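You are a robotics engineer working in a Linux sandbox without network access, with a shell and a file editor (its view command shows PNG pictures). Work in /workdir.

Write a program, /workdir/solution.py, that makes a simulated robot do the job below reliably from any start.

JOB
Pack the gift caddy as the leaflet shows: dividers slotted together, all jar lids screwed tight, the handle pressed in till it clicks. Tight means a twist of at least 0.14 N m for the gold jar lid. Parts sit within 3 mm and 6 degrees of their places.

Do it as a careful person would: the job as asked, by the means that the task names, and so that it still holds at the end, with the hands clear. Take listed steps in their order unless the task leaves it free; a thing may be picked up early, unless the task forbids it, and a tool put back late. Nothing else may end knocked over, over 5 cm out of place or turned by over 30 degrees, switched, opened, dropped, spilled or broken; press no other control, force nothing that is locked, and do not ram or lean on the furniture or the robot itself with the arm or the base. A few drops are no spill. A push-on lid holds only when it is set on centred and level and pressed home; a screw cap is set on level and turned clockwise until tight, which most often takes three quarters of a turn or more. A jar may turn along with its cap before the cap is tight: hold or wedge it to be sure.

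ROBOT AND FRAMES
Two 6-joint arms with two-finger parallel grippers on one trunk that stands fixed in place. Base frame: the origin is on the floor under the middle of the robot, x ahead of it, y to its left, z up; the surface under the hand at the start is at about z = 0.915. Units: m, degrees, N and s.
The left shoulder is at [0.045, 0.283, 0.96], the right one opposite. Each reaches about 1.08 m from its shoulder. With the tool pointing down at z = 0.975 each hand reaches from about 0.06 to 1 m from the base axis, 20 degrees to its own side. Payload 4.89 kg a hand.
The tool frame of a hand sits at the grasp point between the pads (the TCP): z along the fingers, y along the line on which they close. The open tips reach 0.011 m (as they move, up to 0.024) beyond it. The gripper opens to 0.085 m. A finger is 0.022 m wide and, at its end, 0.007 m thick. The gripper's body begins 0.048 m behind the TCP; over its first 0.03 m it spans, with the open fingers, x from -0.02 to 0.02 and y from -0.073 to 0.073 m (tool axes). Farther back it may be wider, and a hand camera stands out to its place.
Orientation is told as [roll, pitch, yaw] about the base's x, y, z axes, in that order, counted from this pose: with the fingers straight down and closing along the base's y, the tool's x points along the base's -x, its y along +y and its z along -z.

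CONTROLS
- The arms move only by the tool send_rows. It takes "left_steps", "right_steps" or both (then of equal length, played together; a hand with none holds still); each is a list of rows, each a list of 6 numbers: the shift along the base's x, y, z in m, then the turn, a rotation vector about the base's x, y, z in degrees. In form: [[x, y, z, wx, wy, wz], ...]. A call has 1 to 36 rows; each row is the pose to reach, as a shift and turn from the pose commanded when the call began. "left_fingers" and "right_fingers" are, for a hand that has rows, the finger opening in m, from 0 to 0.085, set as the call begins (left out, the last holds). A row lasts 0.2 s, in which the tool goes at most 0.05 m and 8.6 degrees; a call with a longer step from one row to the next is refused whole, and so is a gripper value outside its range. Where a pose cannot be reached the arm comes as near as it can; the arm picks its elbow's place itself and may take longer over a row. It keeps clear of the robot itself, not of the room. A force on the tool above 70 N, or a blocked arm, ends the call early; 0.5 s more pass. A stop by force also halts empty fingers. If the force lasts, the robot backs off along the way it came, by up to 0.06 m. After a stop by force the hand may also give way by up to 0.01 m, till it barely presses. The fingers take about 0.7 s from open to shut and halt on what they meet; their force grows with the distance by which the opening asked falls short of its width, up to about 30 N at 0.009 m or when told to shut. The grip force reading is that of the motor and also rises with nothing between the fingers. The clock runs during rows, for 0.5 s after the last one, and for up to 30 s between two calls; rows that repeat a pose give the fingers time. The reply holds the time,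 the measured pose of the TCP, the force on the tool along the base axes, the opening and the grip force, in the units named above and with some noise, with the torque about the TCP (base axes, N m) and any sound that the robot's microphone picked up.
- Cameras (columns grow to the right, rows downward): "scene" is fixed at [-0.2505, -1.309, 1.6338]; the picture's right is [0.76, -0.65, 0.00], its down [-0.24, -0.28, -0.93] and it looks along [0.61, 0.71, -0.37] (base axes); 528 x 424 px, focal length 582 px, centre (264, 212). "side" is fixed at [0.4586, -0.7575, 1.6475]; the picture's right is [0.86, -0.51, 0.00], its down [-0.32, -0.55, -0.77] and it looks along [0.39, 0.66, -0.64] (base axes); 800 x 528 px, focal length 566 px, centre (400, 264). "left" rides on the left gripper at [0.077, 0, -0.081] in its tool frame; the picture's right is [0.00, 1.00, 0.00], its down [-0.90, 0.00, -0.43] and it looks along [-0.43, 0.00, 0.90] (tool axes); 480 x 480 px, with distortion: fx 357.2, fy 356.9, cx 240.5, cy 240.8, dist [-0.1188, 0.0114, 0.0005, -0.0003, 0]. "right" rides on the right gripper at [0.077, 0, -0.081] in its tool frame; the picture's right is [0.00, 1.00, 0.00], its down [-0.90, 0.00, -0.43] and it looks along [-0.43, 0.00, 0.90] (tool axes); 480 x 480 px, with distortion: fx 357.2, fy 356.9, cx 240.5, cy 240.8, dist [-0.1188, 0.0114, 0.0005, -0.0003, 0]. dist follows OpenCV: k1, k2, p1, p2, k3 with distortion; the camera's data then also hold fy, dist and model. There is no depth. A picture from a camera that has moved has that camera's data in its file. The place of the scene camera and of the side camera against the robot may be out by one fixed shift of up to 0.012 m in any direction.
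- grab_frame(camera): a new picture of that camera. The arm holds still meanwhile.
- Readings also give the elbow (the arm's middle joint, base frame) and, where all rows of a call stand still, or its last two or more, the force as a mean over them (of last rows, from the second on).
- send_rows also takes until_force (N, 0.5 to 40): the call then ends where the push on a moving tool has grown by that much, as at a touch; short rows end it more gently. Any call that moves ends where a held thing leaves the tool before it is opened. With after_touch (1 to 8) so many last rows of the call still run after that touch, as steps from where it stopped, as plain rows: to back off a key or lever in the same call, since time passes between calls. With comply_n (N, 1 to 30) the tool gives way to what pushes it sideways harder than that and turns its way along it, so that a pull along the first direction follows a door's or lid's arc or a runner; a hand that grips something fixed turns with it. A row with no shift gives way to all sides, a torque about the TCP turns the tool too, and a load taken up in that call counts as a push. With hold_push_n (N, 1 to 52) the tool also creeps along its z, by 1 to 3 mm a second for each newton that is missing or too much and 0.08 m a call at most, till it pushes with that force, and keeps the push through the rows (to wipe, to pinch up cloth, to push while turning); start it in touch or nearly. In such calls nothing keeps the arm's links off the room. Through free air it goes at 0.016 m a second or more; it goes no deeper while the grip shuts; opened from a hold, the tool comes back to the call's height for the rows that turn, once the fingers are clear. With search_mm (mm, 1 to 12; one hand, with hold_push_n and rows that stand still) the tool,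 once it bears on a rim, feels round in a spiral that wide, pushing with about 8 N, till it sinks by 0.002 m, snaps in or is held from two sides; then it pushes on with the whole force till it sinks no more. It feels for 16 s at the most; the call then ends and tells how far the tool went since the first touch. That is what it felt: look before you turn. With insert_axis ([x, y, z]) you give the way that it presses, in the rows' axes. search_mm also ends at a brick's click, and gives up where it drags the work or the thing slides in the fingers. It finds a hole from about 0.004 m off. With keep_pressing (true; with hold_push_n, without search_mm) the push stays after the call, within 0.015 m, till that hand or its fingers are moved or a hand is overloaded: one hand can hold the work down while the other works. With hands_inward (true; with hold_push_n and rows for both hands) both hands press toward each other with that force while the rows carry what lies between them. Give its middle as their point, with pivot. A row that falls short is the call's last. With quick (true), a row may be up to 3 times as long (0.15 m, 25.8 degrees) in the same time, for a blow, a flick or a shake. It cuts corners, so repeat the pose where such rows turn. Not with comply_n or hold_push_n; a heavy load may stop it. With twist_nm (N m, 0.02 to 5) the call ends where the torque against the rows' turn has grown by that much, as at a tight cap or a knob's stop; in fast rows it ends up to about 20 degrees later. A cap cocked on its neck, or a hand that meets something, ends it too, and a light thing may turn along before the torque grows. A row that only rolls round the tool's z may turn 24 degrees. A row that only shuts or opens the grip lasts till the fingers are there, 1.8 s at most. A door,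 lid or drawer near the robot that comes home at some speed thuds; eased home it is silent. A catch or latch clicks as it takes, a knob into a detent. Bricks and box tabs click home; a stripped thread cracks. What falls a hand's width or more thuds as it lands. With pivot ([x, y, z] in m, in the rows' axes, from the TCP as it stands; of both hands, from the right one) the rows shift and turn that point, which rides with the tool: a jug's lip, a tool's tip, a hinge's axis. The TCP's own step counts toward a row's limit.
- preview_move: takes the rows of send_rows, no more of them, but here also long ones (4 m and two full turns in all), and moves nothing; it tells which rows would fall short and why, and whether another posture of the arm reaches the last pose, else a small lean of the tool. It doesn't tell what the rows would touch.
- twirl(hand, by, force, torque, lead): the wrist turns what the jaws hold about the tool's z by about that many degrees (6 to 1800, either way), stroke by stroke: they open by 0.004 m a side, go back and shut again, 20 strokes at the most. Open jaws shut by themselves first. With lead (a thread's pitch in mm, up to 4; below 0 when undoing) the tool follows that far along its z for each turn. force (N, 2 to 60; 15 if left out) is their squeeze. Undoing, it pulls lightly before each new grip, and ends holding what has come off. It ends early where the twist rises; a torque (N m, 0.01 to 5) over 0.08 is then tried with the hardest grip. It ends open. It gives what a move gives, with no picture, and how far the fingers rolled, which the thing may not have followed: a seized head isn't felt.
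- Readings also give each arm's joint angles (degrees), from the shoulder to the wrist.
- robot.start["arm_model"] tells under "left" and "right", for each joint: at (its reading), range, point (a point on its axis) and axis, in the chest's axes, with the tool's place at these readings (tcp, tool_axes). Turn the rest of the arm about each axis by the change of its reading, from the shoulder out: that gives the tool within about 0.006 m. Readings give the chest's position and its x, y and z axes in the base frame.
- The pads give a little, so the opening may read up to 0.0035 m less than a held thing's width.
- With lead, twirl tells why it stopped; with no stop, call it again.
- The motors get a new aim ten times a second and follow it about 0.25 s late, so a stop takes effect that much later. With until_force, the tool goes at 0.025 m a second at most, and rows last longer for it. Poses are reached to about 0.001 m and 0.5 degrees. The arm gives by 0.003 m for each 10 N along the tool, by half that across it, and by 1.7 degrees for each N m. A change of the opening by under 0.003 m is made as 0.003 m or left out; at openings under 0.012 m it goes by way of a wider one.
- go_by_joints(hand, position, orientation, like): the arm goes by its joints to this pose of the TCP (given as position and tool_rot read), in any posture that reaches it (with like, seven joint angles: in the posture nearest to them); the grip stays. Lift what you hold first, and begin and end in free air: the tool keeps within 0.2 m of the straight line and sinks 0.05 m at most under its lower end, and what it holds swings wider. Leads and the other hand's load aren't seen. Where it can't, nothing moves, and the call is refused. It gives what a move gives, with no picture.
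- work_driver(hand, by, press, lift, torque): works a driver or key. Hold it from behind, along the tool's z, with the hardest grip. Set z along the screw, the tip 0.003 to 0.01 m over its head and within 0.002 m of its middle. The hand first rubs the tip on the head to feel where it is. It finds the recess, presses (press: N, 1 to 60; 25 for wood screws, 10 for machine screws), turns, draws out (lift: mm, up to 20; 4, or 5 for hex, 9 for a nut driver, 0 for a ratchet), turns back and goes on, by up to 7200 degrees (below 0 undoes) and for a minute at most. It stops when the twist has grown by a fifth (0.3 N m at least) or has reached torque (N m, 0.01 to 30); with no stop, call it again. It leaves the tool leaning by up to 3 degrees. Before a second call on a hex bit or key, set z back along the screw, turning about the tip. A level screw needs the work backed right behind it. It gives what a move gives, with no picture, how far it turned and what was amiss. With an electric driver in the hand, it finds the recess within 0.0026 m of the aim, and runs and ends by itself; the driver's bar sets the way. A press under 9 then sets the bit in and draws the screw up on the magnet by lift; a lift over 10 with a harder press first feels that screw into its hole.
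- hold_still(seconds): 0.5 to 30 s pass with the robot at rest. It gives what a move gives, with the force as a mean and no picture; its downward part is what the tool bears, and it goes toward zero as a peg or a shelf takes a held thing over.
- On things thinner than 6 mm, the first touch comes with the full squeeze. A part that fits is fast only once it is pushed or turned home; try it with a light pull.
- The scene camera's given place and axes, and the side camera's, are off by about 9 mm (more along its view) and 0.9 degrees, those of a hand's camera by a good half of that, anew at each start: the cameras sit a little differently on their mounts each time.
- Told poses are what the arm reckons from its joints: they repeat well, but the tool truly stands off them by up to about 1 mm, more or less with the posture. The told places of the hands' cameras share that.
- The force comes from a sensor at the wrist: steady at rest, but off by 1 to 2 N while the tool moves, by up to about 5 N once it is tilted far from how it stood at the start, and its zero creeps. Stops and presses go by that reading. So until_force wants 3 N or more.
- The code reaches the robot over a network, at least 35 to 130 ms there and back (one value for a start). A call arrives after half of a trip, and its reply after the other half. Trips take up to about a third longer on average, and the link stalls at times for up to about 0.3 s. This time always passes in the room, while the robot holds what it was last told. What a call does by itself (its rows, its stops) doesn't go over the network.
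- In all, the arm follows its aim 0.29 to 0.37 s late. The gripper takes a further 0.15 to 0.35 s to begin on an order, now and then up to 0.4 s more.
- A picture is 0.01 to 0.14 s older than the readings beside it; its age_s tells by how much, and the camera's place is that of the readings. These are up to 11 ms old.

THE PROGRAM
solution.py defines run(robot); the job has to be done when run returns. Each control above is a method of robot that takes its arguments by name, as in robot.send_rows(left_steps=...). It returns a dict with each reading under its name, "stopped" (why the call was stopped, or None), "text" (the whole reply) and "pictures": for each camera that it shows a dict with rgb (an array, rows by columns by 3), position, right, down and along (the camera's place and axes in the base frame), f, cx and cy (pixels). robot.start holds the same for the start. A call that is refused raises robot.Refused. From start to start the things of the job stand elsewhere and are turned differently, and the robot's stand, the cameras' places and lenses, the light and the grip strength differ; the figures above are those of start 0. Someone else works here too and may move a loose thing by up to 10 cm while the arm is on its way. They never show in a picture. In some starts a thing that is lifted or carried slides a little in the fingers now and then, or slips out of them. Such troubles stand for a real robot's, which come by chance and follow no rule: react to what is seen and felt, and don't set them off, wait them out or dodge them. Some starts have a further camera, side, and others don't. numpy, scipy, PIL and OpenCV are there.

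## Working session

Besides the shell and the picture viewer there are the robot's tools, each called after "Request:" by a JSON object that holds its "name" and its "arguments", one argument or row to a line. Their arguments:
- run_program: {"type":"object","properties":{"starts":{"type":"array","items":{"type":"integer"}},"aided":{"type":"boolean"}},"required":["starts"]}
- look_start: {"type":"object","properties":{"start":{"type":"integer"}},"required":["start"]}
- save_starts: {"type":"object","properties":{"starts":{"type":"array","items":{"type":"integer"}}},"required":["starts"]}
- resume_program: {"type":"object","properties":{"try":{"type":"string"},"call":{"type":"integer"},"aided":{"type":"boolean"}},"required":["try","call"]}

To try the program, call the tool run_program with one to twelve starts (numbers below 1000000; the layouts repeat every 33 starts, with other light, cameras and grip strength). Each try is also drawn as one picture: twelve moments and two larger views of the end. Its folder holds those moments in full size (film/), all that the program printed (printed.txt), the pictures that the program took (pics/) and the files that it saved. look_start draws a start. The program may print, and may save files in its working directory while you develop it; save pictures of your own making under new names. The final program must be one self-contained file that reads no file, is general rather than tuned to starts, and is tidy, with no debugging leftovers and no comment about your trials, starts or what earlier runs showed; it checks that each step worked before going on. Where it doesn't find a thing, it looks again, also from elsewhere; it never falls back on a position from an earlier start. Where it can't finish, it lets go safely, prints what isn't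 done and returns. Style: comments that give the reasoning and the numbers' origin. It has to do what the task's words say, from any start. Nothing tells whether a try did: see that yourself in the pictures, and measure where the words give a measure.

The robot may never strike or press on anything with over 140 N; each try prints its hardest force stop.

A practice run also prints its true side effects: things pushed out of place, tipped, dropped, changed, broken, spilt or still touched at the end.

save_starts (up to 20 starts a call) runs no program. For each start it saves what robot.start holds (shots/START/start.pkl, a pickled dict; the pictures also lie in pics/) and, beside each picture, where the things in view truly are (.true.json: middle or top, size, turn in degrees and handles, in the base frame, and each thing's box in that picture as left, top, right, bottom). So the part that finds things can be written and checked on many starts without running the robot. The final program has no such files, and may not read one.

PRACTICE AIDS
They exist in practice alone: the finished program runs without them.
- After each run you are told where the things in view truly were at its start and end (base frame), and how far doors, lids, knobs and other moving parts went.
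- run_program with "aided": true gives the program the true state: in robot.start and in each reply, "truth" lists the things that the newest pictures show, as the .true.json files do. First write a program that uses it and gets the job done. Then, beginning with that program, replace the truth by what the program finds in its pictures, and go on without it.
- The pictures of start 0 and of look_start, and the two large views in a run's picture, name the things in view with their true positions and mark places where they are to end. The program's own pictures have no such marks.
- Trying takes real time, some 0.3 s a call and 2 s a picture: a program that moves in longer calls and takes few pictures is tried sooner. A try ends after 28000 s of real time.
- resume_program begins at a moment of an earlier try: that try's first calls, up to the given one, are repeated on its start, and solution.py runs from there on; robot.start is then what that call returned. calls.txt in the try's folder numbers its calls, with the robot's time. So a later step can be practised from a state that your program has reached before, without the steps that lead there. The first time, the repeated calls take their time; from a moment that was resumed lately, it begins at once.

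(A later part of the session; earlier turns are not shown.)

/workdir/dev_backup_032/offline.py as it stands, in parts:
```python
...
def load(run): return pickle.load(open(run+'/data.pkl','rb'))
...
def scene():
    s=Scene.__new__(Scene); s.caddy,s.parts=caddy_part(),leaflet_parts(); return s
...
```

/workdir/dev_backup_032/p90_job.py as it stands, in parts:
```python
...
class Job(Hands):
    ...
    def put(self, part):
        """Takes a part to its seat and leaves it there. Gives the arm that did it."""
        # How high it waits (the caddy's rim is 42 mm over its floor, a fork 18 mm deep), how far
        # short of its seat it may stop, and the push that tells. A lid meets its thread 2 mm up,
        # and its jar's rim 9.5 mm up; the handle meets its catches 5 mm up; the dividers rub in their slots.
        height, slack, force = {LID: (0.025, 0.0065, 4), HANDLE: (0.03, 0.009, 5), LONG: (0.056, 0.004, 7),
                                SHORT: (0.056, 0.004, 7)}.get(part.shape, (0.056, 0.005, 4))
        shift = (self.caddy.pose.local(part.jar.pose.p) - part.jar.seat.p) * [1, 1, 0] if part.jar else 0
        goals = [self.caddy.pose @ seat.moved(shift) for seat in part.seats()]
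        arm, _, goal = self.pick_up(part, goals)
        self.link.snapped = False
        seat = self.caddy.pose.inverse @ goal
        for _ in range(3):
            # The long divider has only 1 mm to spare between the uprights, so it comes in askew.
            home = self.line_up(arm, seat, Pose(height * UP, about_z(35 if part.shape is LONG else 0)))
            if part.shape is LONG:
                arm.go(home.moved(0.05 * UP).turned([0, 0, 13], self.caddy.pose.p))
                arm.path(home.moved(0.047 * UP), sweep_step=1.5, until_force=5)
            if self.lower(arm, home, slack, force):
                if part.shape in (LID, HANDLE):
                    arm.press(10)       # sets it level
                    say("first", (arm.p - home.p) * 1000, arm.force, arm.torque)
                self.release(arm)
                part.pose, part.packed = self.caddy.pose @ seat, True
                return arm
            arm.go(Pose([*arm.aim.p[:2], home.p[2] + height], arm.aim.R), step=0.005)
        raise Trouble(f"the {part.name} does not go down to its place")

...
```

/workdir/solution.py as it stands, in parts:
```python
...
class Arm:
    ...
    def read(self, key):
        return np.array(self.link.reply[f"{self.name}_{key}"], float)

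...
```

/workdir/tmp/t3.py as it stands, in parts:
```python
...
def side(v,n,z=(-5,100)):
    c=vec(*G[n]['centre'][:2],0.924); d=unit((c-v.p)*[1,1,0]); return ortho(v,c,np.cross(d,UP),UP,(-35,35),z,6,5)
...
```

```bash
cd /workdir && for s in 131 136 132 133 134 137; do echo == $s; grep -n -i -e 'long divider' -e 'STOP' runs/033_start$s/log.txt | head -14 | cut -c1-170; done; grep -h -A3 'plan handle' runs/03[13]*/log.txt | head -0; for d in runs/031* runs/033*; do echo $d; grep -A30 'plan handle' $d/log.txt | grep -e ' down ' -e ' first ' -e ' top ' -e pressed | cut -c1-110 | head -8; done
```

```text
== 131
29:#46  long divider r=0.55 [0.8797 0.4581 0.924 ] 98.9 t0.0 
42:#57   STOP stopped in row 15 (left hand): the force on the tool changed by as much as was asked; the commanded pose now lies on the row's line, as far along as the too
45:#62 plan long divider 1.0100 left [99. -0. -0.  0.] [-90.   0.  -0.   0.] 0
46:#65 hover long divider r=0.80 [0.8807 0.4588 0.924 ] 99.0 t0.0 
47:#67   STOP stopped in row 4 (left hand): the force on the tool changed by as much as was asked; the commanded pose now lies on the row's line, as far along as the tool
48:#67 TROUBLE Trouble('the way to the long divider is blocked') t 152.8000
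50:#76  long divider r=0.62 [0.8802 0.4576 0.924 ] -81.0 t0.0 
51:#76 plan long divider 6.2200 left [99.  8.  1. -0.] [-90.  -8.   0.   0.] 0
52:#79 hover long divider r=0.80 [0.8811 0.4566 0.924 ] -81.1 t0.0 
53:#83 grip long divider 0.0028 t 198.0000
56:#88 held long divider r=0.68 [0.5 0.3 0.1]
57:#88 held long divider r=0.68 [0.585  0.0314 0.9796] 124.6 t0.3 
58:#94   STOP stopped in row 16 (left hand): the force on the tool changed by as much as was asked; the commanded pose now lies on the row's line, as far along as the too
61:#99 packed long divider r=0.63 [0.5837 0.0299 0.9232] 90.1 t0.1 
== 136
29:#46  long divider r=0.51 [0.8794 0.5931 0.924 ] 99.1 t0.0 
42:#57   STOP stopped in row 15 (left hand): the force on the tool changed by as much as was asked; the commanded pose now lies on the row's line, as far along as the too
45:#62 plan long divider 0.8600 left [99. -0. -0.  0.] [-90.  -0.   0.   0.] 0
46:#65 hover long divider r=0.55 [0.8788 0.5937 0.924 ] 98.9 t0.0 
47:#67   STOP stopped in row 5 (left hand): the force on the tool changed by as much as was asked; the commanded pose now lies on the row's line, as far along as the tool
48:#67 TROUBLE Trouble('the way to the long divider is blocked') t 147.7000
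50:#76  long divider r=0.43 [0.8788 0.5935 0.924 ] -81.1 t0.0 
51:#76 plan long divider 5.9500 left [99.  8.  1. -0.] [-90.  -8.   0.   0.] 0
52:#79 hover long divider r=0.57 [0.879  0.5937 0.9241] -81.1 t0.0 
53:#83 grip long divider 0.0029 t 191.6000
56:#89 held long divider r=0.56 [-0.5  1.6  0.3]
57:#89 held long divider r=0.56 [0.5857 0.0284 0.9781] 124.8 t0.3 
58:#95   STOP stopped in row 15 (left hand): the force on the tool changed by as much as was asked; the commanded pose now lies on the row's line, as far along as the too
61:#100 packed long divider r=0.37 [0.5853 0.0288 0.9233] 89.6 t0.0 
== 132
29:#46  long divider r=0.42 [0.8848 0.4738 0.924 ] 99.0 t0.0 
42:#57   STOP stopped in row 15 (left hand): the force on the tool changed by as much as was asked; the commanded pose now lies on the row's line, as far along as the too
45:#62 plan long divider 0.9900 left [99. -0. -0.  0.] [-90.   0.  -0.   0.] 0
46:#66 hover long divider r=0.72 [0.8842 0.4742 0.924 ] 99.1 t0.0 
47:#70 grip long divider 0.0027 t 157.6000
50:#74 held long divider r=0.72 [ 1.   0.9 -0.2]
51:#74 held long divider r=0.72 [0.5844 0.0294 0.9785] -54.7 t0.1 
52:#80   STOP stopped in row 15 (left hand): the force on the tool changed by as much as was asked; the commanded pose now lies on the row's line, as far along as the too
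55:#85 packed long divider r=0.65 [0.585  0.0311 0.9223] -89.9 t0.0 
65:#102   STOP stopped in row 14 (left hand): the force on the tool changed by as much as was asked; the commanded pose now lies on the row's line, as far along as the to
78:#123   STOP stopped in row 15 (left hand): the force on the tool changed by as much as was asked; the commanded pose now lies on the row's line, as far along as the to
91:#145   STOP stopped in row 15 (left hand): the force on the tool changed by as much as was asked; the commanded pose now lies on the row's line, as far along as the to
104:#165   STOP stopped in row 13 (left hand): the force on the tool changed by as much as was asked; the commanded pose now lies on the row's line, as far along as the t
122:#197   STOP stopped in row 13 (left hand): the force on the tool changed by as much as was asked; the commanded pose now lies on the row's line, as far along as the t
== 133
29:#46  long divider r=0.41 [0.8625 0.4561 0.924 ] 77.8 t0.0 
42:#57   STOP stopped in row 15 (left hand): the force on the tool changed by as much as was asked; the commanded pose now lies on the row's line, as far along as the too
45:#62 plan long divider 0.6800 left [78. -0. -0.  0.] [-90.   0.  -0.   0.] 0
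46:#66 hover long divider r=0.77 [0.8626 0.4558 0.924 ] 77.9 t0.0 
47:#70 grip long divider 0.0029 t 150.1000
50:#74 held long divider r=0.64 [-0.3 -0.  -0.2]
51:#74 held long divider r=0.64 [0.5861 0.0296 0.9799] -54.8 t0.2 
52:#80   STOP stopped in row 14 (left hand): the force on the tool changed by as much as was asked; the commanded pose now lies on the row's line, as far along as the too
55:#85 packed long divider r=0.78 [0.5856 0.0291 0.9235] -90.0 t0.1 
65:#102   STOP stopped in row 15 (left hand): the force on the tool changed by as much as was asked; the commanded pose now lies on the row's line, as far along as the to
78:#123   STOP stopped in row 14 (left hand): the force on the tool changed by as much as was asked; the commanded pose now lies on the row's line, as far along as the to
91:#145   STOP stopped in row 15 (left hand): the force on the tool changed by as much as was asked; the commanded pose now lies on the row's line, as far along as the to
104:#164   STOP stopped in row 15 (left hand): the force on the tool changed by as much as was asked; the commanded pose now lies on the row's line, as far along as the t
113:#177   STOP stopped in row 8 (left hand): the held thing left the tool; the commanded pose is now the measured one
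== 134
29:#46  long divider r=0.54 [0.9051 0.5758 0.924 ] 81.8 t0.0 
42:#58   STOP stopped in row 15 (left hand): the force on the tool changed by as much as was asked; the commanded pose now lies on the row's line, as far along as the too
45:#63 plan long divider 0.6400 left [82. -0.  0.  0.] [-90.   0.  -0.   0.] 0
46:#67 hover long divider r=0.57 [0.9043 0.5756 0.924 ] 81.8 t0.0 
47:#71 grip long divider 0.0029 t 161.1000
50:#75 held long divider r=0.68 [-0.   0.2 -0.2]
51:#75 held long divider r=0.68 [0.584  0.0293 0.9799] -54.7 t0.2 
52:#81   STOP stopped in row 16 (left hand): the force on the tool changed by as much as was asked; the commanded pose now lies on the row's line, as far along as the too
55:#86 packed long divider r=0.50 [0.5846 0.0308 0.9244] -89.9 t0.0 
65:#103   STOP stopped in row 16 (left hand): the force on the tool changed by as much as was asked; the commanded pose now lies on the row's line, as far along as the to
78:#124   STOP stopped in row 15 (left hand): the force on the tool changed by as much as was asked; the commanded pose now lies on the row's line, as far along as the to
91:#146   STOP stopped in row 15 (left hand): the force on the tool changed by as much as was asked; the commanded pose now lies on the row's line, as far along as the to
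104:#166   STOP stopped in row 15 (left hand): the force on the tool changed by as much as was asked; the commanded pose now lies on the row's line, as far along as the t
117:#186   STOP stopped in row 15 (left hand): the force on the tool changed by as much as was asked; the commanded pose now lies on the row's line, as far along as the t
== 137
29:#46  long divider r=0.51 [0.8718 0.3875 0.924 ] 86.8 t0.0 
42:#57   STOP stopped in row 15 (right hand): the force on the tool changed by as much as was asked; the commanded pose now lies on the row's line, as far along as the to
45:#62 plan long divider 0.8900 left [87. -0. -0.  0.] [-90.  -0.  -0.   0.] 0
46:#66 hover long divider r=0.82 [0.8728 0.3875 0.924 ] 86.7 t0.0 
47:#70 grip long divider 0.0027 t 157.6000
50:#75 held long divider r=0.71 [0.7 1.2 0.2]
51:#75 held long divider r=0.71 [0.5848 0.03   0.9765] -55.1 t0.0 
52:#81   STOP stopped in row 15 (left hand): the force on the tool changed by as much as was asked; the commanded pose now lies on the row's line, as far along as the too
55:#86 packed long divider r=0.78 [0.5846 0.0295 0.922 ] -90.0 t0.1 
65:#103   STOP stopped in row 15 (left hand): the force on the tool changed by as much as was asked; the commanded pose now lies on the row's line, as far along as the to
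78:#124   STOP stopped in row 15 (left hand): the force on the tool changed by as much as was asked; the commanded pose now lies on the row's line, as far along as the to
95:#149   STOP stopped in row 15 (left hand): the force on the tool changed by as much as was asked; the commanded pose now lies on the row's line, as far along as the to
108:#168   STOP stopped in row 14 (left hand): the force on the tool changed by as much as was asked; the commanded pose now lies on the row's line, as far along as the t
121:#187   STOP stopped in row 14 (left hand): the force on the tool changed by as much as was asked; the commanded pose now lies on the row's line, as far along as the t
runs/031_start113
#684 down [-0.0439  0.2947  1.5346] [-0.3 -0.2  2.1]
#685 first [0.0561 0.3947 1.4346] [-0.8 -0.3 10. ] [-0.02 -0.02 -0.01]
#690 top [0.2539 0.0721 3.2021] [-0.6  0.   2.4]
#691 pressed 20 [0.2539 0.2721 2.8021] [-1.2 -0.4 19.6] False
#692 pressed 35 [-0.2461 -0.0279  2.0021] [-2.8 -1.8 36. ] True
runs/031_start114
#659 down [0.2225 0.2446 1.7561] [-0.7  0.5  2.9]
#660 first [0.2225 0.3446 1.4561] [-1.1  0.2  9.9] [-0.11 -0.12  0.  ]
#665 top [-0.3576 -0.0325  3.7227] [-0.6  0.4  1.9]
#666 pressed 20 [-0.1576  0.1675  3.3227] [-2.1 -0.2 19.5] False
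#667 pressed 35 [-0.7576  0.1675  2.4227] [-4.7  1.1 35.6] True
runs/031_start115
#658 down [-0.0962  0.4796  1.6162] [-0.4  0.   0.7]
#659 first [0.0038 0.6796 1.2162] [-0.6 -0.5  9.8] [0.11 0.08 0.1 ]
#664 top [-0.2092 -0.0551  3.8759] [0.2 0.  0.6]
#665 pressed 20 [-0.3092 -0.1551  2.6759] [-1.5 -1.6 19.4] True
runs/031_start117
#629 down [0.1486 0.3599 1.9651] [-0.1  0.6  1.2]
#630 first [0.1486 0.4599 1.8651] [0.3 0.5 8.6] [-0.14  0.15  0.01]
#635 top [-0.2621 -0.0356  3.1473] [0.3 0.5 0.7]
#636 pressed 20 [-0.5621  0.3644  1.6473] [-0.6 -0.4 20.3] True
runs/031_start128
#599 down [-0.245   0.1434  1.5628] [ 0.6 -0.6  2. ]
#600 first [-0.245   0.2434  1.3628] [ 0.7 -0.6  8.8] [0.04 0.16 0.07]
#605 top [0.0651 0.0558 2.5597] [ 1.  -0.9  1.3]
#606 pressed 20 [0.0651 0.4558 1.1597] [-1.2 -1.9 20.4] True
runs/031_start130
#728 down [-0.5138  0.0832  2.592 ] [-0.8  0.5  0.8]
#729 first [-0.4138  0.1832  2.392 ] [-0.9  0.2 10. ] [-0.09  0.    0.  ]
#734 top [0.3061 0.0036 3.3158] [-0.3  0.1  1.1]
#735 pressed 20 [0.1061 0.1036 2.0158] [-0.7 -0.3 18.2] True
runs/033_start131
#697 down [ 0.1239 -0.2475  8.739 ] [ 0.1 -0.2  2.3]
#698 first [ 0.1239 -0.0475  8.639 ] [-0.9 -1.7 11.1] [ 0.18  0.   -0.01]
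#726 down [0.599  0.2311 1.5827] [0.6 0.5 1.8]
#727 first [0.799  0.1311 1.4827] [-0.2  1.   9.2] [-0.08  0.06 -0.03]
#732 top [-0.0884 -0.4824  3.5611] [ 0.7 -0.2  1.8]
#733 pressed 20 [ 0.0116 -0.4824  3.1611] [-0.9  1.5 18.8] False
#734 pressed 35 [-0.4884  0.0176  2.1611] [-2.1  2.7 35.9] True
runs/033_start132
#627 down [ 0.4179 -0.056   0.7242] [-0.2  0.3  0.6]
#628 first [0.5179 0.044  0.4242] [-0.6  0.1 10.1] [-0.06  0.06 -0.02]
#633 top [-0.1818 -0.7092  3.3752] [-0.4 -0.1  0.5]
#634 pressed 20 [-0.0818 -0.1092  2.3752] [-1.9 -1.5 20.1] True
runs/033_start133
#643 down [-0.1309 -0.0149  1.838 ] [-1.6  0.7  0.7]
#644 first [0.1691 0.1851 1.738 ] [-1.4  0.8  8.4] [-0.33 -0.2   0.02]
#649 top [0.0526 0.3787 3.0829] [-1.3  1.1  0.2]
#650 pressed 20 [-0.5474  0.1787  1.6829] [-2.8 -0.1 19.8] True
runs/033_start134
#568 down [0.0951 0.3092 0.8888] [0.9 0.2 1.1]
#569 first [0.0951 0.3092 0.7888] [0.9 0.3 8.8] [-0.14  0.18 -0.01]
#574 top [-0.2954  0.1849  1.931 ] [0.8 0.2 1.3]
#575 pressed 20 [-0.1954  0.4849  0.931 ] [-1.  -1.1 20.5] True
runs/033_start136
#612 down [ 0.0085 -0.1412  1.9586] [ 0.6 -0.1  0.4]
#613 first [0.2085 0.1588 1.8586] [ 0.6 -0.5  9.9] [0.04 0.19 0.02]
#618 top [ 0.0212 -0.2996  3.2877] [ 0.6 -0.5  1.1]
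#619 pressed 20 [ 0.3212 -0.3996  1.9877] [-1.4 -1.4 19.9] True
runs/033_start137
#594 down [-0.1761  0.1175  0.7573] [0.4 0.6 1.9]
#595 first [0.0239 0.3175 0.5573] [-0.1  0.7  9.5] [-0.12  0.07 -0.02]
#600 top [0.3428 0.0806 3.2238] [0.3 0.4 1.1]
#601 pressed 20 [0.2428 0.1806 1.9238] [ 0.  -0.6 18.8] True
```

```bash
cd /workdir && for s in 131 136; do grep -A14 '^#67 ' runs/033_start$s/replies.txt | cut -c1-260 | head -14; done; ls runs/033_start131 | grep -v '^[vs][0-9]' ; python - <<'E'
import json,glob
for s in (131%33,136%33,132%33,111%33, 133%33,134%33):
    f=glob.glob(f'shots/{s}/pics/*scene*.true.json')[0]
    d=json.load(open(f))
    d=d if isinstance(d,list) else d.get('things',d)
    print(s)
    for t in d:
        c=t.get('centre') or t.get('top')
        if c and c[0]>0.8 and c[1]>0.25: print('  ',{k:v for k,v in t.items() if k not in('box',)})
E
```

```text
#67 send_rows {'left_steps': 6, 'until_force': 5}
t: 152.8
left_position: [0.8801, 0.458, 1.0171]
left_tool_rot: [-0.1, 0.2, 99.0]
left_wrist_force: [0.1, -0.4, 0.0]
left_ft_torque: [0.08, 0.01, 0.03]
left_width: 0.0196
left_gripper_force: 0.1
left_joint angles: [-12.1, 48.4, 0.0, 39.2, 87.7, 89.8, 86.9]
left_elbow: [0.3719, 0.4799, 1.2419]
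right_position: [0.464, -0.1255, 1.1535]
right_tool_rot: [0.4, -32.5, 51.6]
right_wrist_force: [1.1, -0.3, 1.8]
right_ft_torque: [-0.07, 0.17, 0.11]
#67 send_rows {'left_steps': 6, 'until_force': 5}
t: 147.7
left_position: [0.8792, 0.5928, 1.0091]
left_tool_rot: [-0.3, -0.1, 99.2]
left_wrist_force: [-0.3, -0.4, -0.1]
left_ft_torque: [0.07, -0.01, 0.02]
left_width: 0.0192
left_gripper_force: 0.1
left_joint angles: [-21.1, 51.8, 0.0, 34.2, 86.3, 90.1, 78.1]
left_elbow: [0.374, 0.5339, 1.2229]
right_position: [0.4639, -0.1247, 1.1535]
right_tool_rot: [-0.1, -32.6, 52.0]
right_wrist_force: [-1.8, -0.1, -0.2]
right_ft_torque: [0.02, -0.25, -0.05]
calls.txt
film
film.png
log.txt
pics
printed.txt
replies.txt
solution.py
32
   {'name': 'long card divider', 'centre': [0.881, 0.457, 0.945], 'size': [0.238, 0.003, 0.042], 'yaw': -81.0, 'tilt': 0, 'foot_top_z': [0.924, 0.966]}
   {'name': 'short card divider', 'centre': [0.811, 0.517, 0.945], 'size': [0.118, 0.003, 0.042], 'yaw': -81.0, 'tilt': 0, 'foot_top_z': [0.924, 0.966]}
   {'name': 'teal cocoa tin', 'centre': [0.837, 0.375, 0.962], 'size': [0.047, 0.047, 0.076], 'yaw': -81.0, 'tilt': 0, 'foot_top_z': [0.924, 1.0]}
4
   {'name': 'long card divider', 'centre': [0.879, 0.593, 0.945], 'size': [0.238, 0.003, 0.042], 'yaw': -81.0, 'tilt': 0, 'foot_top_z': [0.924, 0.966]}
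   {'name': 'short card divider', 'centre': [0.809, 0.652, 0.945], 'size': [0.118, 0.003, 0.042], 'yaw': -81.0, 'tilt': 0, 'foot_top_z': [0.924, 0.966]}
   {'name': 'teal cocoa tin', 'centre': [0.836, 0.51, 0.962], 'size': [0.047, 0.047, 0.076], 'yaw': -81.0, 'tilt': 0, 'foot_top_z': [0.924, 1.0]}
0
   {'name': 'long card divider', 'centre': [0.884, 0.473, 0.945], 'size': [0.238, 0.003, 0.042], 'yaw': -81.0, 'tilt': 0, 'foot_top_z': [0.924, 0.966]}
   {'name': 'short card divider', 'centre': [0.814, 0.533, 0.945], 'size': [0.118, 0.003, 0.042], 'yaw': -81.0, 'tilt': 0, 'foot_top_z': [0.924, 0.966]}
   {'name': 'teal cocoa tin', 'centre': [0.841, 0.39, 0.962], 'size': [0.047, 0.047, 0.076], 'yaw': -81.0, 'tilt': 0, 'foot_top_z': [0.924, 1.0]}
12
   {'name': 'long card divider', 'centre': [0.901, 0.597, 0.945], 'size': [0.238, 0.003, 0.042], 'yaw': -84.0, 'tilt': 0, 'foot_top_z': [0.924, 0.966]}
   {'name': 'short card divider', 'centre': [0.834, 0.66, 0.945], 'size': [0.118, 0.003, 0.042], 'yaw': -84.0, 'tilt': 0, 'foot_top_z': [0.924, 0.966]}
   {'name': 'teal cocoa tin', 'centre': [0.853, 0.516, 0.962], 'size': [0.047, 0.047, 0.076], 'yaw': -84.0, 'tilt': 0, 'foot_top_z': [0.924, 1.0]}
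1
   {'name': 'long card divider', 'centre': [0.863, 0.456, 0.945], 'size': [0.238, 0.003, 0.042], 'yaw': -102.0, 'tilt': 0, 'foot_top_z': [0.924, 0.966]}
   {'name': 'short card divider', 'centre': [0.819, 0.537, 0.945], 'size': [0.118, 0.003, 0.042], 'yaw': -102.0, 'tilt': 0, 'foot_top_z': [0.924, 0.966]}
2
   {'name': 'long card divider', 'centre': [0.905, 0.575, 0.945], 'size': [0.238, 0.003, 0.042], 'yaw': -98.0, 'tilt': 0, 'foot_top_z': [0.924, 0.966]}
   {'name': 'short card divider', 'centre': [0.855, 0.653, 0.945], 'size': [0.118, 0.003, 0.042], 'yaw': -98.0, 'tilt': 0, 'foot_top_z': [0.924, 0.966]}
   {'name': 'short card divider', 'centre': [0.801, 0.661, 0.945], 'size': [0.118, 0.003, 0.042], 'yaw': -98.0, 'tilt': 0, 'foot_top_z': [0.924, 0.966]}
   {'name': 'teal cocoa tin', 'centre': [0.839, 0.509, 0.962], 'size': [0.047, 0.047, 0.076], 'yaw': -98.0, 'tilt': 0, 'foot_top_z': [0.924, 1.0]}
```

```bash
cd /workdir && ls shots/32/pics shots/4/pics && python - <<'E'
import json,glob
from PIL import Image
for s in (32,4):
    for f in glob.glob(f'shots/{s}/pics/*.true.json'):
        d=json.load(open(f))
        d=d if isinstance(d,list) else d.get('things',d)
        print(f,[t['name'] for t in d][:40])
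        break
ims=[]
for s in (32,4):
    f=glob.glob(f'shots/{s}/pics/*side.png') or glob.glob(f'shots/{s}/pics/*scene.png')
    ims.append(Image.open(f[0]).convert('RGB'))
W=sum(i.width for i in ims);H=max(i.height for i in ims)
o=Image.new('RGB',(W,H));x=0
for i in ims:o.paste(i,(x,0));x+=i.width
o.save('tmp/a.png')
E
```

```text
shots/32/pics:
000_left.json
000_left.png
000_left.true.json
000_right.json
000_right.png
000_right.true.json
000_scene.json
000_scene.png
000_scene.true.json
000_side.json
000_side.png
000_side.true.json

shots/4/pics:
000_left.json
000_left.png
000_left.true.json
000_right.json
000_right.png
000_right.true.json
000_scene.json
000_scene.png
000_scene.true.json
000_side.json
000_side.png
000_side.true.json
shots/32/pics/000_side.true.json ['pine gift caddy', 'long card divider', 'short card divider', 'short card divider', 'short card divider', 'strawberry jam jar', 'apricot jam jar', 'blueberry jam jar', 'mint jelly jar', 'maple syrup bottle', 'blue tea tin', 'teal cocoa tin', 'honey bottle', 'gold jar lid', 'gold jar lid', 'gold jar lid']
shots/4/pics/000_side.true.json ['pine gift caddy', 'long card divider', 'short card divider', 'short card divider', 'short card divider', 'strawberry jam jar', 'apricot jam jar', 'blueberry jam jar', 'mint jelly jar', 'maple syrup bottle', 'blue tea tin', 'teal cocoa tin', 'honey bottle', 'gold jar lid', 'gold jar lid', 'gold jar lid']
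```

View /workdir/tmp/a.png

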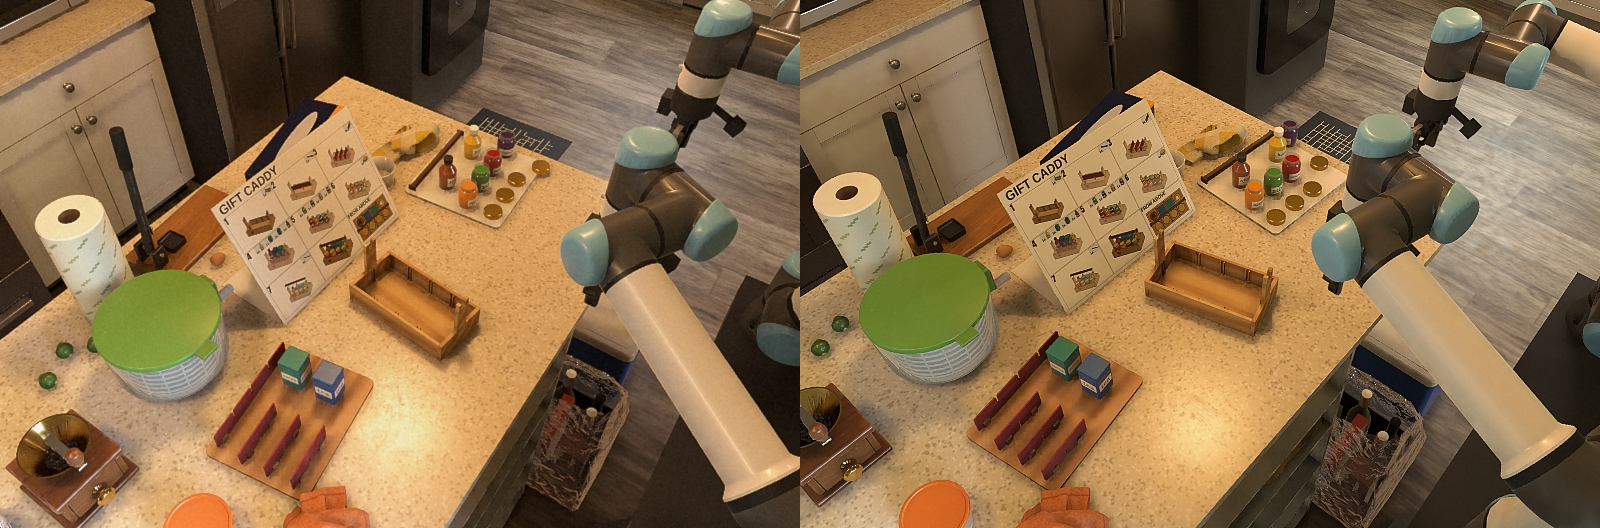

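```bash
cd /workdir && python - <<'E'
p='dev/p90_job.py'
s=open(p).read()
s=s.replace("HANDLE: (0.03, 0.009, 5)","HANDLE: (0.03, 0.0065, 5)")
s=s.replace("the handle meets its catches 5 mm up; the dividers rub in their slots.","the handle meets its catches 5 mm up at most; the dividers rub in their slots.")
open(p,'w').write(s)
E
./build.sh final && wc solution.py && (python -m pyflakes solution.py 2>&1 | head); awk 'length>130' solution.py | wc -l; awk 'length>120' solution.py | wc -l; cat dev/p20_view.py dev/p30_shapes.py | grep -v -E '^\s*(say|note)\('
```

```text
  1909  13340 103357 solution.py
python3.13: No module named pyflakes
2
14

# ---------------------------------------------------------------------------------------------
# Pictures
# ---------------------------------------------------------------------------------------------

# Each camera's colours are scaled so that the counter comes out as COUNTER_RGB. A colour is a list
# of boxes in the logarithms of (brightness, red / green, blue / green), with 20 added to each
# channel against the grain; the boxes span what lit and shaded faces show in the hand cameras.
COUNTER_RGB = vec(190, 160, 125)
COLOURS = {
    "pine": [((4.0, 5.15), (0.24, 0.45), (-0.72, -0.30))],
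    "card": [((3.5, 5.0), (0.42, 0.90), (-0.25, 0.30))],
    "walnut": [((3.5, 4.58), (0.12, 0.48), (-0.45, 0.02))],
    "gold": [((4.2, 5.8), (0.05, 0.39), (-1.40, -0.55)), ((5.3, 6.0), (-0.30, 0.25), (-0.70, 0.25))],
    "tea": [((4.0, 5.4), (-0.60, 0.06), (0.13, 0.90))],
    "cocoa": [((4.0, 5.3), (-0.90, -0.17), (-0.32, 0.12))],
    "maple": [((3.9, 4.90), (0.36, 0.80), (-1.30, -0.20))],
    "honey": [((4.5, 5.3), (0.10, 0.34), (-2.20, -0.62))],
    "strawberry": [((3.9, 5.0), (0.58, 1.60), (-0.40, 0.10))],
    "apricot": [((4.48, 5.3), (0.37, 0.66), (-2.20, -0.45))],
    "blueberry": [((3.7, 4.75), (0.12, 0.65), (0.07, 0.80))],
    "mint": [((3.9, 5.0), (-0.60, -0.04), (-1.20, -0.35))],
    "heart": [((3.7, 5.2), (0.62, 1.80), (-0.50, 0.25))],
}


class View:
    """A hand camera's picture with the geometry to go between pixels and the base frame."""

    def __init__(self, shot, arm):
        self.rgb = np.asarray(shot["rgb"])[..., :3].astype(np.uint8)
        self.told_p = np.array(shot["position"], float)
        axes = np.array([shot["right"], shot["down"], shot["along"]], float).T
        self.told_axes = Rotation.from_matrix(axes).as_matrix()
        self.K = vec([shot["f"], 0, shot["cx"]], [0, shot["fy"], shot["cy"]], [0, 0, 1])
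        self.dist = np.array(shot["dist"], float)
        self.tool_p, self.tool_R, self.width = arm.p, arm.R, arm.width
        self.set_mount(arm.mount)
        self.gain, self.weight = arm.gain, 1.0
        self.clear = self.outside_fingers()
        # For edges: brightness, and colour differences that shadows and speckle hardly change.
        smooth = cv2.GaussianBlur(self.rgb.astype(np.float32), (0, 0), 0.7)
        self.smooth = np.round(smooth).astype(np.uint8)
        r, g, b = np.moveaxis(np.log(smooth + 25), -1, 0)
        self.tones = np.dstack([smooth.mean(-1), 120 * (r - g), 90 * (b - g)]).astype(np.float32)

    def set_mount(self, mount):
        self.p = self.told_p + self.told_axes @ mount[:3]
        self.axes = self.told_axes @ turn(mount[3:])

    def move(self, by):
        self.p, self.axes = by(self.p), by.R @ self.axes

    def project(self, points):
        """Pixels of points; those far outside the lens's field come out off the picture."""
        c = (points - self.p) @ self.axes
        depth = np.maximum(c[..., 2], 1e-3)
        x, y = c[..., 0] / depth, c[..., 1] / depth
        r2 = np.minimum(x * x + y * y, 2.0)
        k1, k2, p1, p2, k3 = self.dist
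        radial = 1 + r2 * (k1 + r2 * (k2 + r2 * k3))
        u = x * radial + 2 * p1 * x * y + p2 * (r2 + 2 * x * x)
        v = y * radial + 2 * p2 * x * y + p1 * (r2 + 2 * y * y)
        return np.stack([u * self.K[0, 0] + self.K[0, 2], v * self.K[1, 1] + self.K[1, 2]], -1)

    def rays(self, pixels):
        flat = cv2.undistortPointsIter(np.array(pixels, float).reshape(-1, 1, 2), self.K, self.dist,
                                       None, None, (cv2.TERM_CRITERIA_COUNT, 12, 0))[:, 0]
        return np.c_[flat, np.ones(len(flat))] @ self.axes.T

    def on_level(self, pixels, z):
        """Where the pixels' rays meet the level plane at height z."""
        rays = self.rays(pixels)
        return self.p + rays * ((z - self.p[2]) / np.minimum(rays[:, 2:], -1e-3))

    def outside_fingers(self):
        """Mask of the pixels that the camera's own gripper leaves free."""
        hidden = np.zeros(self.rgb.shape[:2], np.uint8)
        tip = tip_reach(self.width)
        # Cuts through a finger, as the pictures show it: (behind the tip, half width, thickness).
        cuts = [(0.0, 0.011, 0.007), (0.007, 0.011, 0.012), (0.028, 0.013, 0.016),
                (0.042, 0.019, 0.030), (0.065, 0.019, 0.050), (0.085, 0.019, 0.060)]
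        for side in (-1, 1):
            for pair in zip(cuts, cuts[1:]):
                corners = vec(*[(x * half, side * (self.width / 2 + y * thick), tip - back)
                                for back, half, thick in pair for x in (-1, 1) for y in (0, 1)])
                pixels = self.project(self.tool_p + corners @ self.tool_R.T)
                cv2.fillConvexPoly(hidden, cv2.convexHull(np.round(pixels).astype(np.int32)), 1)
        return (cv2.dilate(hidden, np.ones((7, 7), np.uint8)) == 0).astype(np.float32)

    def without(self, things):
        """A copy that takes no notice of the pixels that cover any of these sets of points."""
        view = copy.copy(self)
        view.clear = self.clear.copy()
        for points in things:
            pixels = np.clip(self.project(points), -2000, 2000).round().astype(np.int32)
            cv2.fillConvexPoly(view.clear, cv2.convexHull(pixels), 0)
        return view

    def sample(self, image, pixels):
        """Bilinear values of a picture-sized array at pixels of any shape; 0 outside."""
        flat = np.clip(pixels, -9, 2000).reshape(-1, 2).astype(np.float32)
        padded = np.pad(flat, ((0, -len(flat) % 512), (0, 0))).reshape(-1, 512, 2)
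        values = cv2.remap(image, padded, None, cv2.INTER_LINEAR)
        return values.reshape(-1, *image.shape[2:])[:len(flat)].reshape(pixels.shape[:-1] + image.shape[2:])

    def sees(self, points):
        return self.sample(self.clear, self.project(points)) > 0.99

    def likeness(self, colour, pixels):
        """How well the pixels fit one of COLOURS, from 0 to 1."""
        r, g, b = np.moveaxis(self.sample(self.smooth, pixels) * np.float32(self.gain) + 20, -1, 0)
        values = np.log([(r + g + b) / 3, r / g, b / g])
        fits = [np.prod([np.clip(0.5 + np.minimum(v - lo, hi - v) / soft, 0, 1)
                         for v, (lo, hi), soft in zip(values, box, (0.25, 0.1, 0.14))], 0)
                for box in COLOURS[colour]]
        return np.max(fits, 0)


def level_grid(centre, half, step, z):
    """Points of a level square, indexed [x, y]."""
    ticks = np.arange(-half, half + step / 2, step)
    x, y = np.meshgrid(centre[0] + ticks, centre[1] + ticks, indexing="ij")
    return np.stack([x, y, np.full_like(x, z)], -1)


def speckle(view, grid):
    """The picture laid onto a grid with only its fine pattern left, and where it is valid."""
    pixels = view.project(grid)
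    grey = np.log(view.sample(view.rgb.mean(-1, dtype=np.float32), pixels) + 10)
    fine = cv2.GaussianBlur(grey, (0, 0), 1.0) - cv2.GaussianBlur(grey, (0, 0), 5.0)
    return fine, view.sample(view.clear, pixels) > 0.99


def peak_offset(a, b, c):
    """Where a parabola through three equally spaced values peaks, from the middle one."""
    return np.clip(0.5 * (a - c) / np.minimum(a - 2 * b + c, -1e-9), -0.5, 0.5)


def speckle_matches(one, other, grid, search):
    """Pixel pairs that show the same spot of the counter in two views."""
    (a, a_valid), (b, b_valid) = speckle(one, grid), speckle(other, grid)
    half, pairs = 20, []
    edge = half + search
    for i in range(edge, len(grid) - edge, 24):
        for j in range(edge, len(grid) - edge, 24):
            patch = np.s_[i - half:i + half + 1, j - half:j + half + 1]
            # Speckle is faint; a strong pattern is the edge of something that stands up.
            if not (a_valid[patch].all() and b_valid[patch].all()) or np.abs(a[patch]).max() > 0.2:
                continue
            score = cv2.matchTemplate(b[i - edge:i + edge + 1, j - edge:j + edge + 1], a[patch],
                                      cv2.TM_CCOEFF_NORMED)
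            r, c = np.unravel_index(score.argmax(), score.shape)
            if score[r, c] > 0.65 and 0 < r < 2 * search and 0 < c < 2 * search:
                shift = vec(r - search + peak_offset(*score[r - 1:r + 2, c]),
                            c - search + peak_offset(*score[r, c - 1:c + 2]), 0)
                pairs.append([grid[i, j], grid[i, j] + shift * (grid[1, 0, 0] - grid[0, 0, 0])])
    pairs = np.array(pairs).reshape(-1, 2, 3)
    return one.project(pairs[:, 0]), other.project(pairs[:, 1])


def solve_mount(views):
    """The camera's offset on its mount: the one with which all views lay the counter's speckle
    on the same spots. Returns it with the remaining misfit (m) and the number of matches."""
    centre = np.mean([v.tool_p for v in views], 0)
    grid = level_grid(centre, 0.15, 0.0006, COUNTER)
    x = np.zeros(7)                                   # shift, turn, height of the counter
    spread = vec(0.005, 0.005, 0.005, 0.6, 0.6, 0.6, 0.001)     # the task's error figures
    for search in (34, 6):                            # 20 mm covers twice the mount's error
        sets = [(a, b, *speckle_matches(a, b, grid, search))
                for k, a in enumerate(views) for b in views[k + 1:]]
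        sets = [s for s in sets if len(s[2])]
        if sum(len(s[2]) for s in sets) < 60:
            return x[:6], np.inf, 0

        def misfit(x):
            for v in views:
                v.set_mount(x[:6])
            gaps = [(a.on_level(pa, COUNTER + x[6]) - b.on_level(pb, COUNTER + x[6]))[:, :2]
                    for a, b, pa, pb in sets]
            return np.r_[np.concatenate(gaps).ravel() / 0.0002, x / spread]

        x = least_squares(misfit, x, loss="soft_l1", x_scale=spread).x
        gaps = misfit(x)[:-7] * 0.0002
    return x[:6], float(np.median(np.abs(gaps))), len(gaps) // 2


def counter_gain(views):
    """The factors that bring the counter under the views' tools to COUNTER_RGB."""
    grid = level_grid(np.mean([v.tool_p for v in views], 0), 0.1, 0.005, COUNTER).reshape(-1, 3)
    seen = [v.sample(v.rgb, v.project(grid[v.sees(grid)])) for v in views]
    return COUNTER_RGB / np.median(np.concatenate(seen), 0)


# ---------------------------------------------------------------------------------------------
# Shapes. Each stands on z = 0 of its own frame; labels and the caddy's heart face its -y.
# ---------------------------------------------------------------------------------------------

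class Boxes:
    """A shape made of boxes, each given as (x0, x1, y0, y1, z0, z1) in mm."""

    def __init__(self, boxes, spacing=0.004):
        boxes = np.array(boxes, float) / 1000
        self.lo, self.hi = boxes[:, 0::2], boxes[:, 1::2]
        self.height = self.hi[:, 2].max()
        self.middle = (self.lo.min(0) + self.hi.max(0)) / 2
        self.radius = np.linalg.norm(self.hi.max(0) - self.middle)
        points, tangents, faces = [], [], []
        eye = np.eye(3)
        for lo, hi in zip(self.lo, self.hi):
            mid, half = (lo + hi) / 2, (hi - lo) / 2
            ticks = [(np.arange(n) + 0.5) / n * 2 - 1 for n in np.ceil(2 * half / spacing).astype(int)]
            for k in range(3):
                i, j = (k + 1) % 3, (k + 2) % 3
                for a in (-1, 1):
                    for b in (-1, 1):
                        line = mid + half * (a * eye[i] + b * eye[j] + ticks[k][:, None] * eye[k])
                        # Where another box touches, the edge is no outer edge of the whole.
                        line = line[~self.inside(line + 1e-4 * (a * eye[i] - b * eye[j]))
                                    & ~self.inside(line - 1e-4 * (a * eye[i] - b * eye[j]))]
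                        points.append(line)
                        tangents.append(np.tile(eye[k], (len(line), 1)))
                    u, v = [g.reshape(-1, 1) for g in np.meshgrid(ticks[i][::2], ticks[j][::2])]
                    faces.append(mid + half * (a * eye[k] + u * eye[i] + v * eye[j]))
        self.points, self.tangents = np.concatenate(points), np.concatenate(tangents)
        self.faces = np.concatenate(faces)
        self.hull = np.array([corner for box in boxes for corner in itertools.product(*box.reshape(3, 2))])

    def inside(self, points):
        return ((points[..., None, :] > self.lo) & (points[..., None, :] < self.hi)).all(-1).any(-1)

    def distance(self, points):
        """From each point to the nearest box; below 0 inside."""
        out = np.maximum(self.lo - points[:, None], points[:, None] - self.hi)
        return (np.linalg.norm(np.maximum(out, 0), axis=-1) + np.minimum(out.max(-1), 0)).min(-1)

    def hides(self, points, eye):
        """Whether the shape lies between each point and the eye (slab test)."""
        ray = (eye - points)[:, None] + 1e-12
        t0, t1 = (self.lo + 5e-5 - points[:, None]) / ray, (self.hi - 5e-5 - points[:, None]) / ray
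        enter, leave = np.minimum(t0, t1).max(-1), np.maximum(t0, t1).min(-1)
        return ((enter < leave) & (leave > 0) & (enter < 1)).any(-1)

    def edges(self, eye):
        shown = ~self.hides(self.points, eye)
        return self.points[shown], self.tangents[shown]


class Turned:
    """A round shape, given by its outline as (radius, height) in mm from the foot to the top.
    The rings listed in `marked` show as edges even where they are not on the silhouette."""

    def __init__(self, outline, marked, spacing=0.003):
        self.outline, self.marked, self.spacing = np.array(outline, float) / 1000, marked, spacing
        self.height = self.outline[:, 1].max()
        self.middle = vec(0, 0, self.height / 2)
        self.radius = np.linalg.norm(self.outline - self.middle[1:], axis=1).max()
        closed = np.r_[[[0, self.outline[0, 1]]], self.outline, [[0, self.outline[-1, 1]]]]
        self.strips = list(zip(closed, closed[1:]))
        self.normals = [unit(vec(b[1] - a[1], a[0] - b[0])) for a, b in self.strips]
        self.faces = np.concatenate([self.ring(*(a + (b - a) * t), 2 * spacing)[0] for a, b in self.strips
                                     for t in self.ticks(a, b, 2 * spacing)])
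        self.points = self.hull = np.concatenate([self.ring(r, z, 0.004)[0] for r, z in self.outline])

    @staticmethod
    def ticks(a, b, spacing):
        count = int(np.ceil(np.linalg.norm(b - a) / spacing))
        return (np.arange(count) + 0.5) / count

    @staticmethod
    def ring(r, z, spacing):
        angle = np.linspace(0, 2 * np.pi, int(np.ceil(2 * np.pi * r / spacing)), endpoint=False)
        c, s = np.cos(angle), np.sin(angle)
        return np.c_[r * c, r * s, z + 0 * c], np.c_[-s, c, 0 * c]

    def inside(self, points):
        radius = np.interp(points[..., 2], self.outline[:, 1], self.outline[:, 0], 0, 0)
        return np.hypot(points[..., 0], points[..., 1]) < radius - 2e-4

    def distance(self, points):
        """From each point to the cylinder round the shape; below 0 inside."""
        return np.maximum(np.hypot(points[:, 0], points[:, 1]) - self.outline[:, 0].max(),
                          np.abs(points[:, 2] - self.middle[2]) - self.middle[2])

    def hides(self, points, eye):
        ray = eye - points
        ray /= np.linalg.norm(ray, axis=1, keepdims=True)
        nearest = ((self.middle - points) * ray).sum(1, keepdims=True)
        steps = np.maximum(nearest + np.linspace(-0.6, 0.6, 50) * max(self.height, 0.05), 0.002)
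        return self.inside(points[:, None] + steps[..., None] * ray[:, None]).any(1)

    def edges(self, eye):
        points, tangents = [], []
        for k, (r, z) in enumerate(self.outline):
            ring, along = self.ring(r, z, self.spacing)
            facing = [((eye - ring) * np.c_[ring[:, :2] / r * n[0], n[1] + 0 * ring[:, 2]]).sum(1) > 0
                      for n in self.normals[k:k + 2]]
            keep = (facing[0] | facing[1]) if k in self.marked else (facing[0] ^ facing[1])
            points.append(ring[keep])
            tangents.append(along[keep])
        for (a, b), n in zip(self.strips[1:-1], self.normals[1:-1]):
            # The rays graze a cone where its normal is square to them.
            grazing = (n @ a - n[1] * eye[2]) / (n[0] * np.hypot(eye[0], eye[1]) + 1e-12)
            for sign in (-1, 1) if abs(grazing) < 1 else ():
                out = heading(bearing(eye) + sign * np.degrees(np.arccos(grazing)))
                line = a + (b - a) * self.ticks(a, b, self.spacing)[:, None]
                points.append(line[:, :1] * out + line[:, 1:] * UP)
                tangents.append(np.tile(unit((b - a)[0] * out + (b - a)[1] * UP), (len(line), 1)))
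        points, tangents = np.concatenate(points), np.concatenate(tangents)
        shown = ~self.hides(points, eye)
        return points[shown], tangents[shown]


class Cup(Turned):
    """A round shape that is open at its foot, with walls of 1.8 mm. From that side, its inner
    rim and the far edge of its floor show as well."""

    def edges(self, eye):
        points, tangents = super().edges(eye)
        if eye[2] >= 0:
            return points, tangents
        radius, depth = self.outline[-1] - 0.0018
        floor, along = self.ring(radius, depth, self.spacing)
        mouth = floor + (eye - floor) * depth / (depth - eye[2])
        shown = np.hypot(mouth[:, 0], mouth[:, 1]) < radius - 0.002
        return np.r_[points, floor[shown], floor[shown] * [1, 1, 0]], np.r_[tangents, along[shown], along[shown]]


def mirrored(*boxes):
    """The boxes with their mirror images in x and y, each once."""
    return sorted({(*sorted((a * x0, a * x1)), *sorted((b * y0, b * y1)), z0, z1)
                   for x0, x1, y0, y1, z0, z1 in boxes for a in (-1, 1) for b in (-1, 1)})


# Sizes in mm, measured in rectified hand camera pictures.
CADDY = Boxes(mirrored((-128.6, 128.6, -66.8, 66.8, 0, 8),            # floor
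                       (-128.6, 128.6, 60.2, 66.8, 8, 50.3),          # long walls
                       (120.15, 128.6, -60.2, 60.2, 8, 50.3),         # end walls
                       (120.15, 128.6, -16, 16, 50.3, 117.2),         # uprights
                       (120.15, 128.6, 6.4, 16, 117.2, 134.6)))       # their forks
LONG = Boxes(mirrored((-119, 119, -1.5, 1.5, 0, 21), (1.9, 58.1, -1.5, 1.5, 21, 42),
                      (61.9, 119, -1.5, 1.5, 21, 42)), 0.003)
SHORT = Boxes(mirrored((-59, 59, -1.5, 1.5, 21, 41.8), (2, 59, -1.5, 1.5, 0, 21)), 0.003)
HANDLE = Boxes(mirrored((-130.2, 130.2, -5.8, 5.8, 0.5, 14), (130.2, 134, -10.3, 10.3, 0, 15)), 0.003)
TIN = Boxes([(-22, 22, -22, 22, 0, 63.3), (-23, 23, -23, 23, 63.3, 74.5)], 0.003)
# A jar's clear neck (39.5 mm across, up to 66 mm) hardly shows; the jam inside it does.
JAR = Turned([(21.4, 0), (23.4, 3), (23.4, 47.7), (19.75, 53.4), (17.3, 53.5), (17.3, 59)], (3, 5))
JAR_GLASS = Turned([(23.5, 0), (23.5, 50), (19.75, 54.4), (19.75, 66)], (3,))
BOTTLE = Turned([(20.8, 0), (22.8, 3), (22.8, 51), (10, 70), (10, 76.5), (12, 76.6), (12, 90.3)], (5, 6))
LID = Cup([(22.7, 0), (22.7, 12.6)], (0, 1))
```

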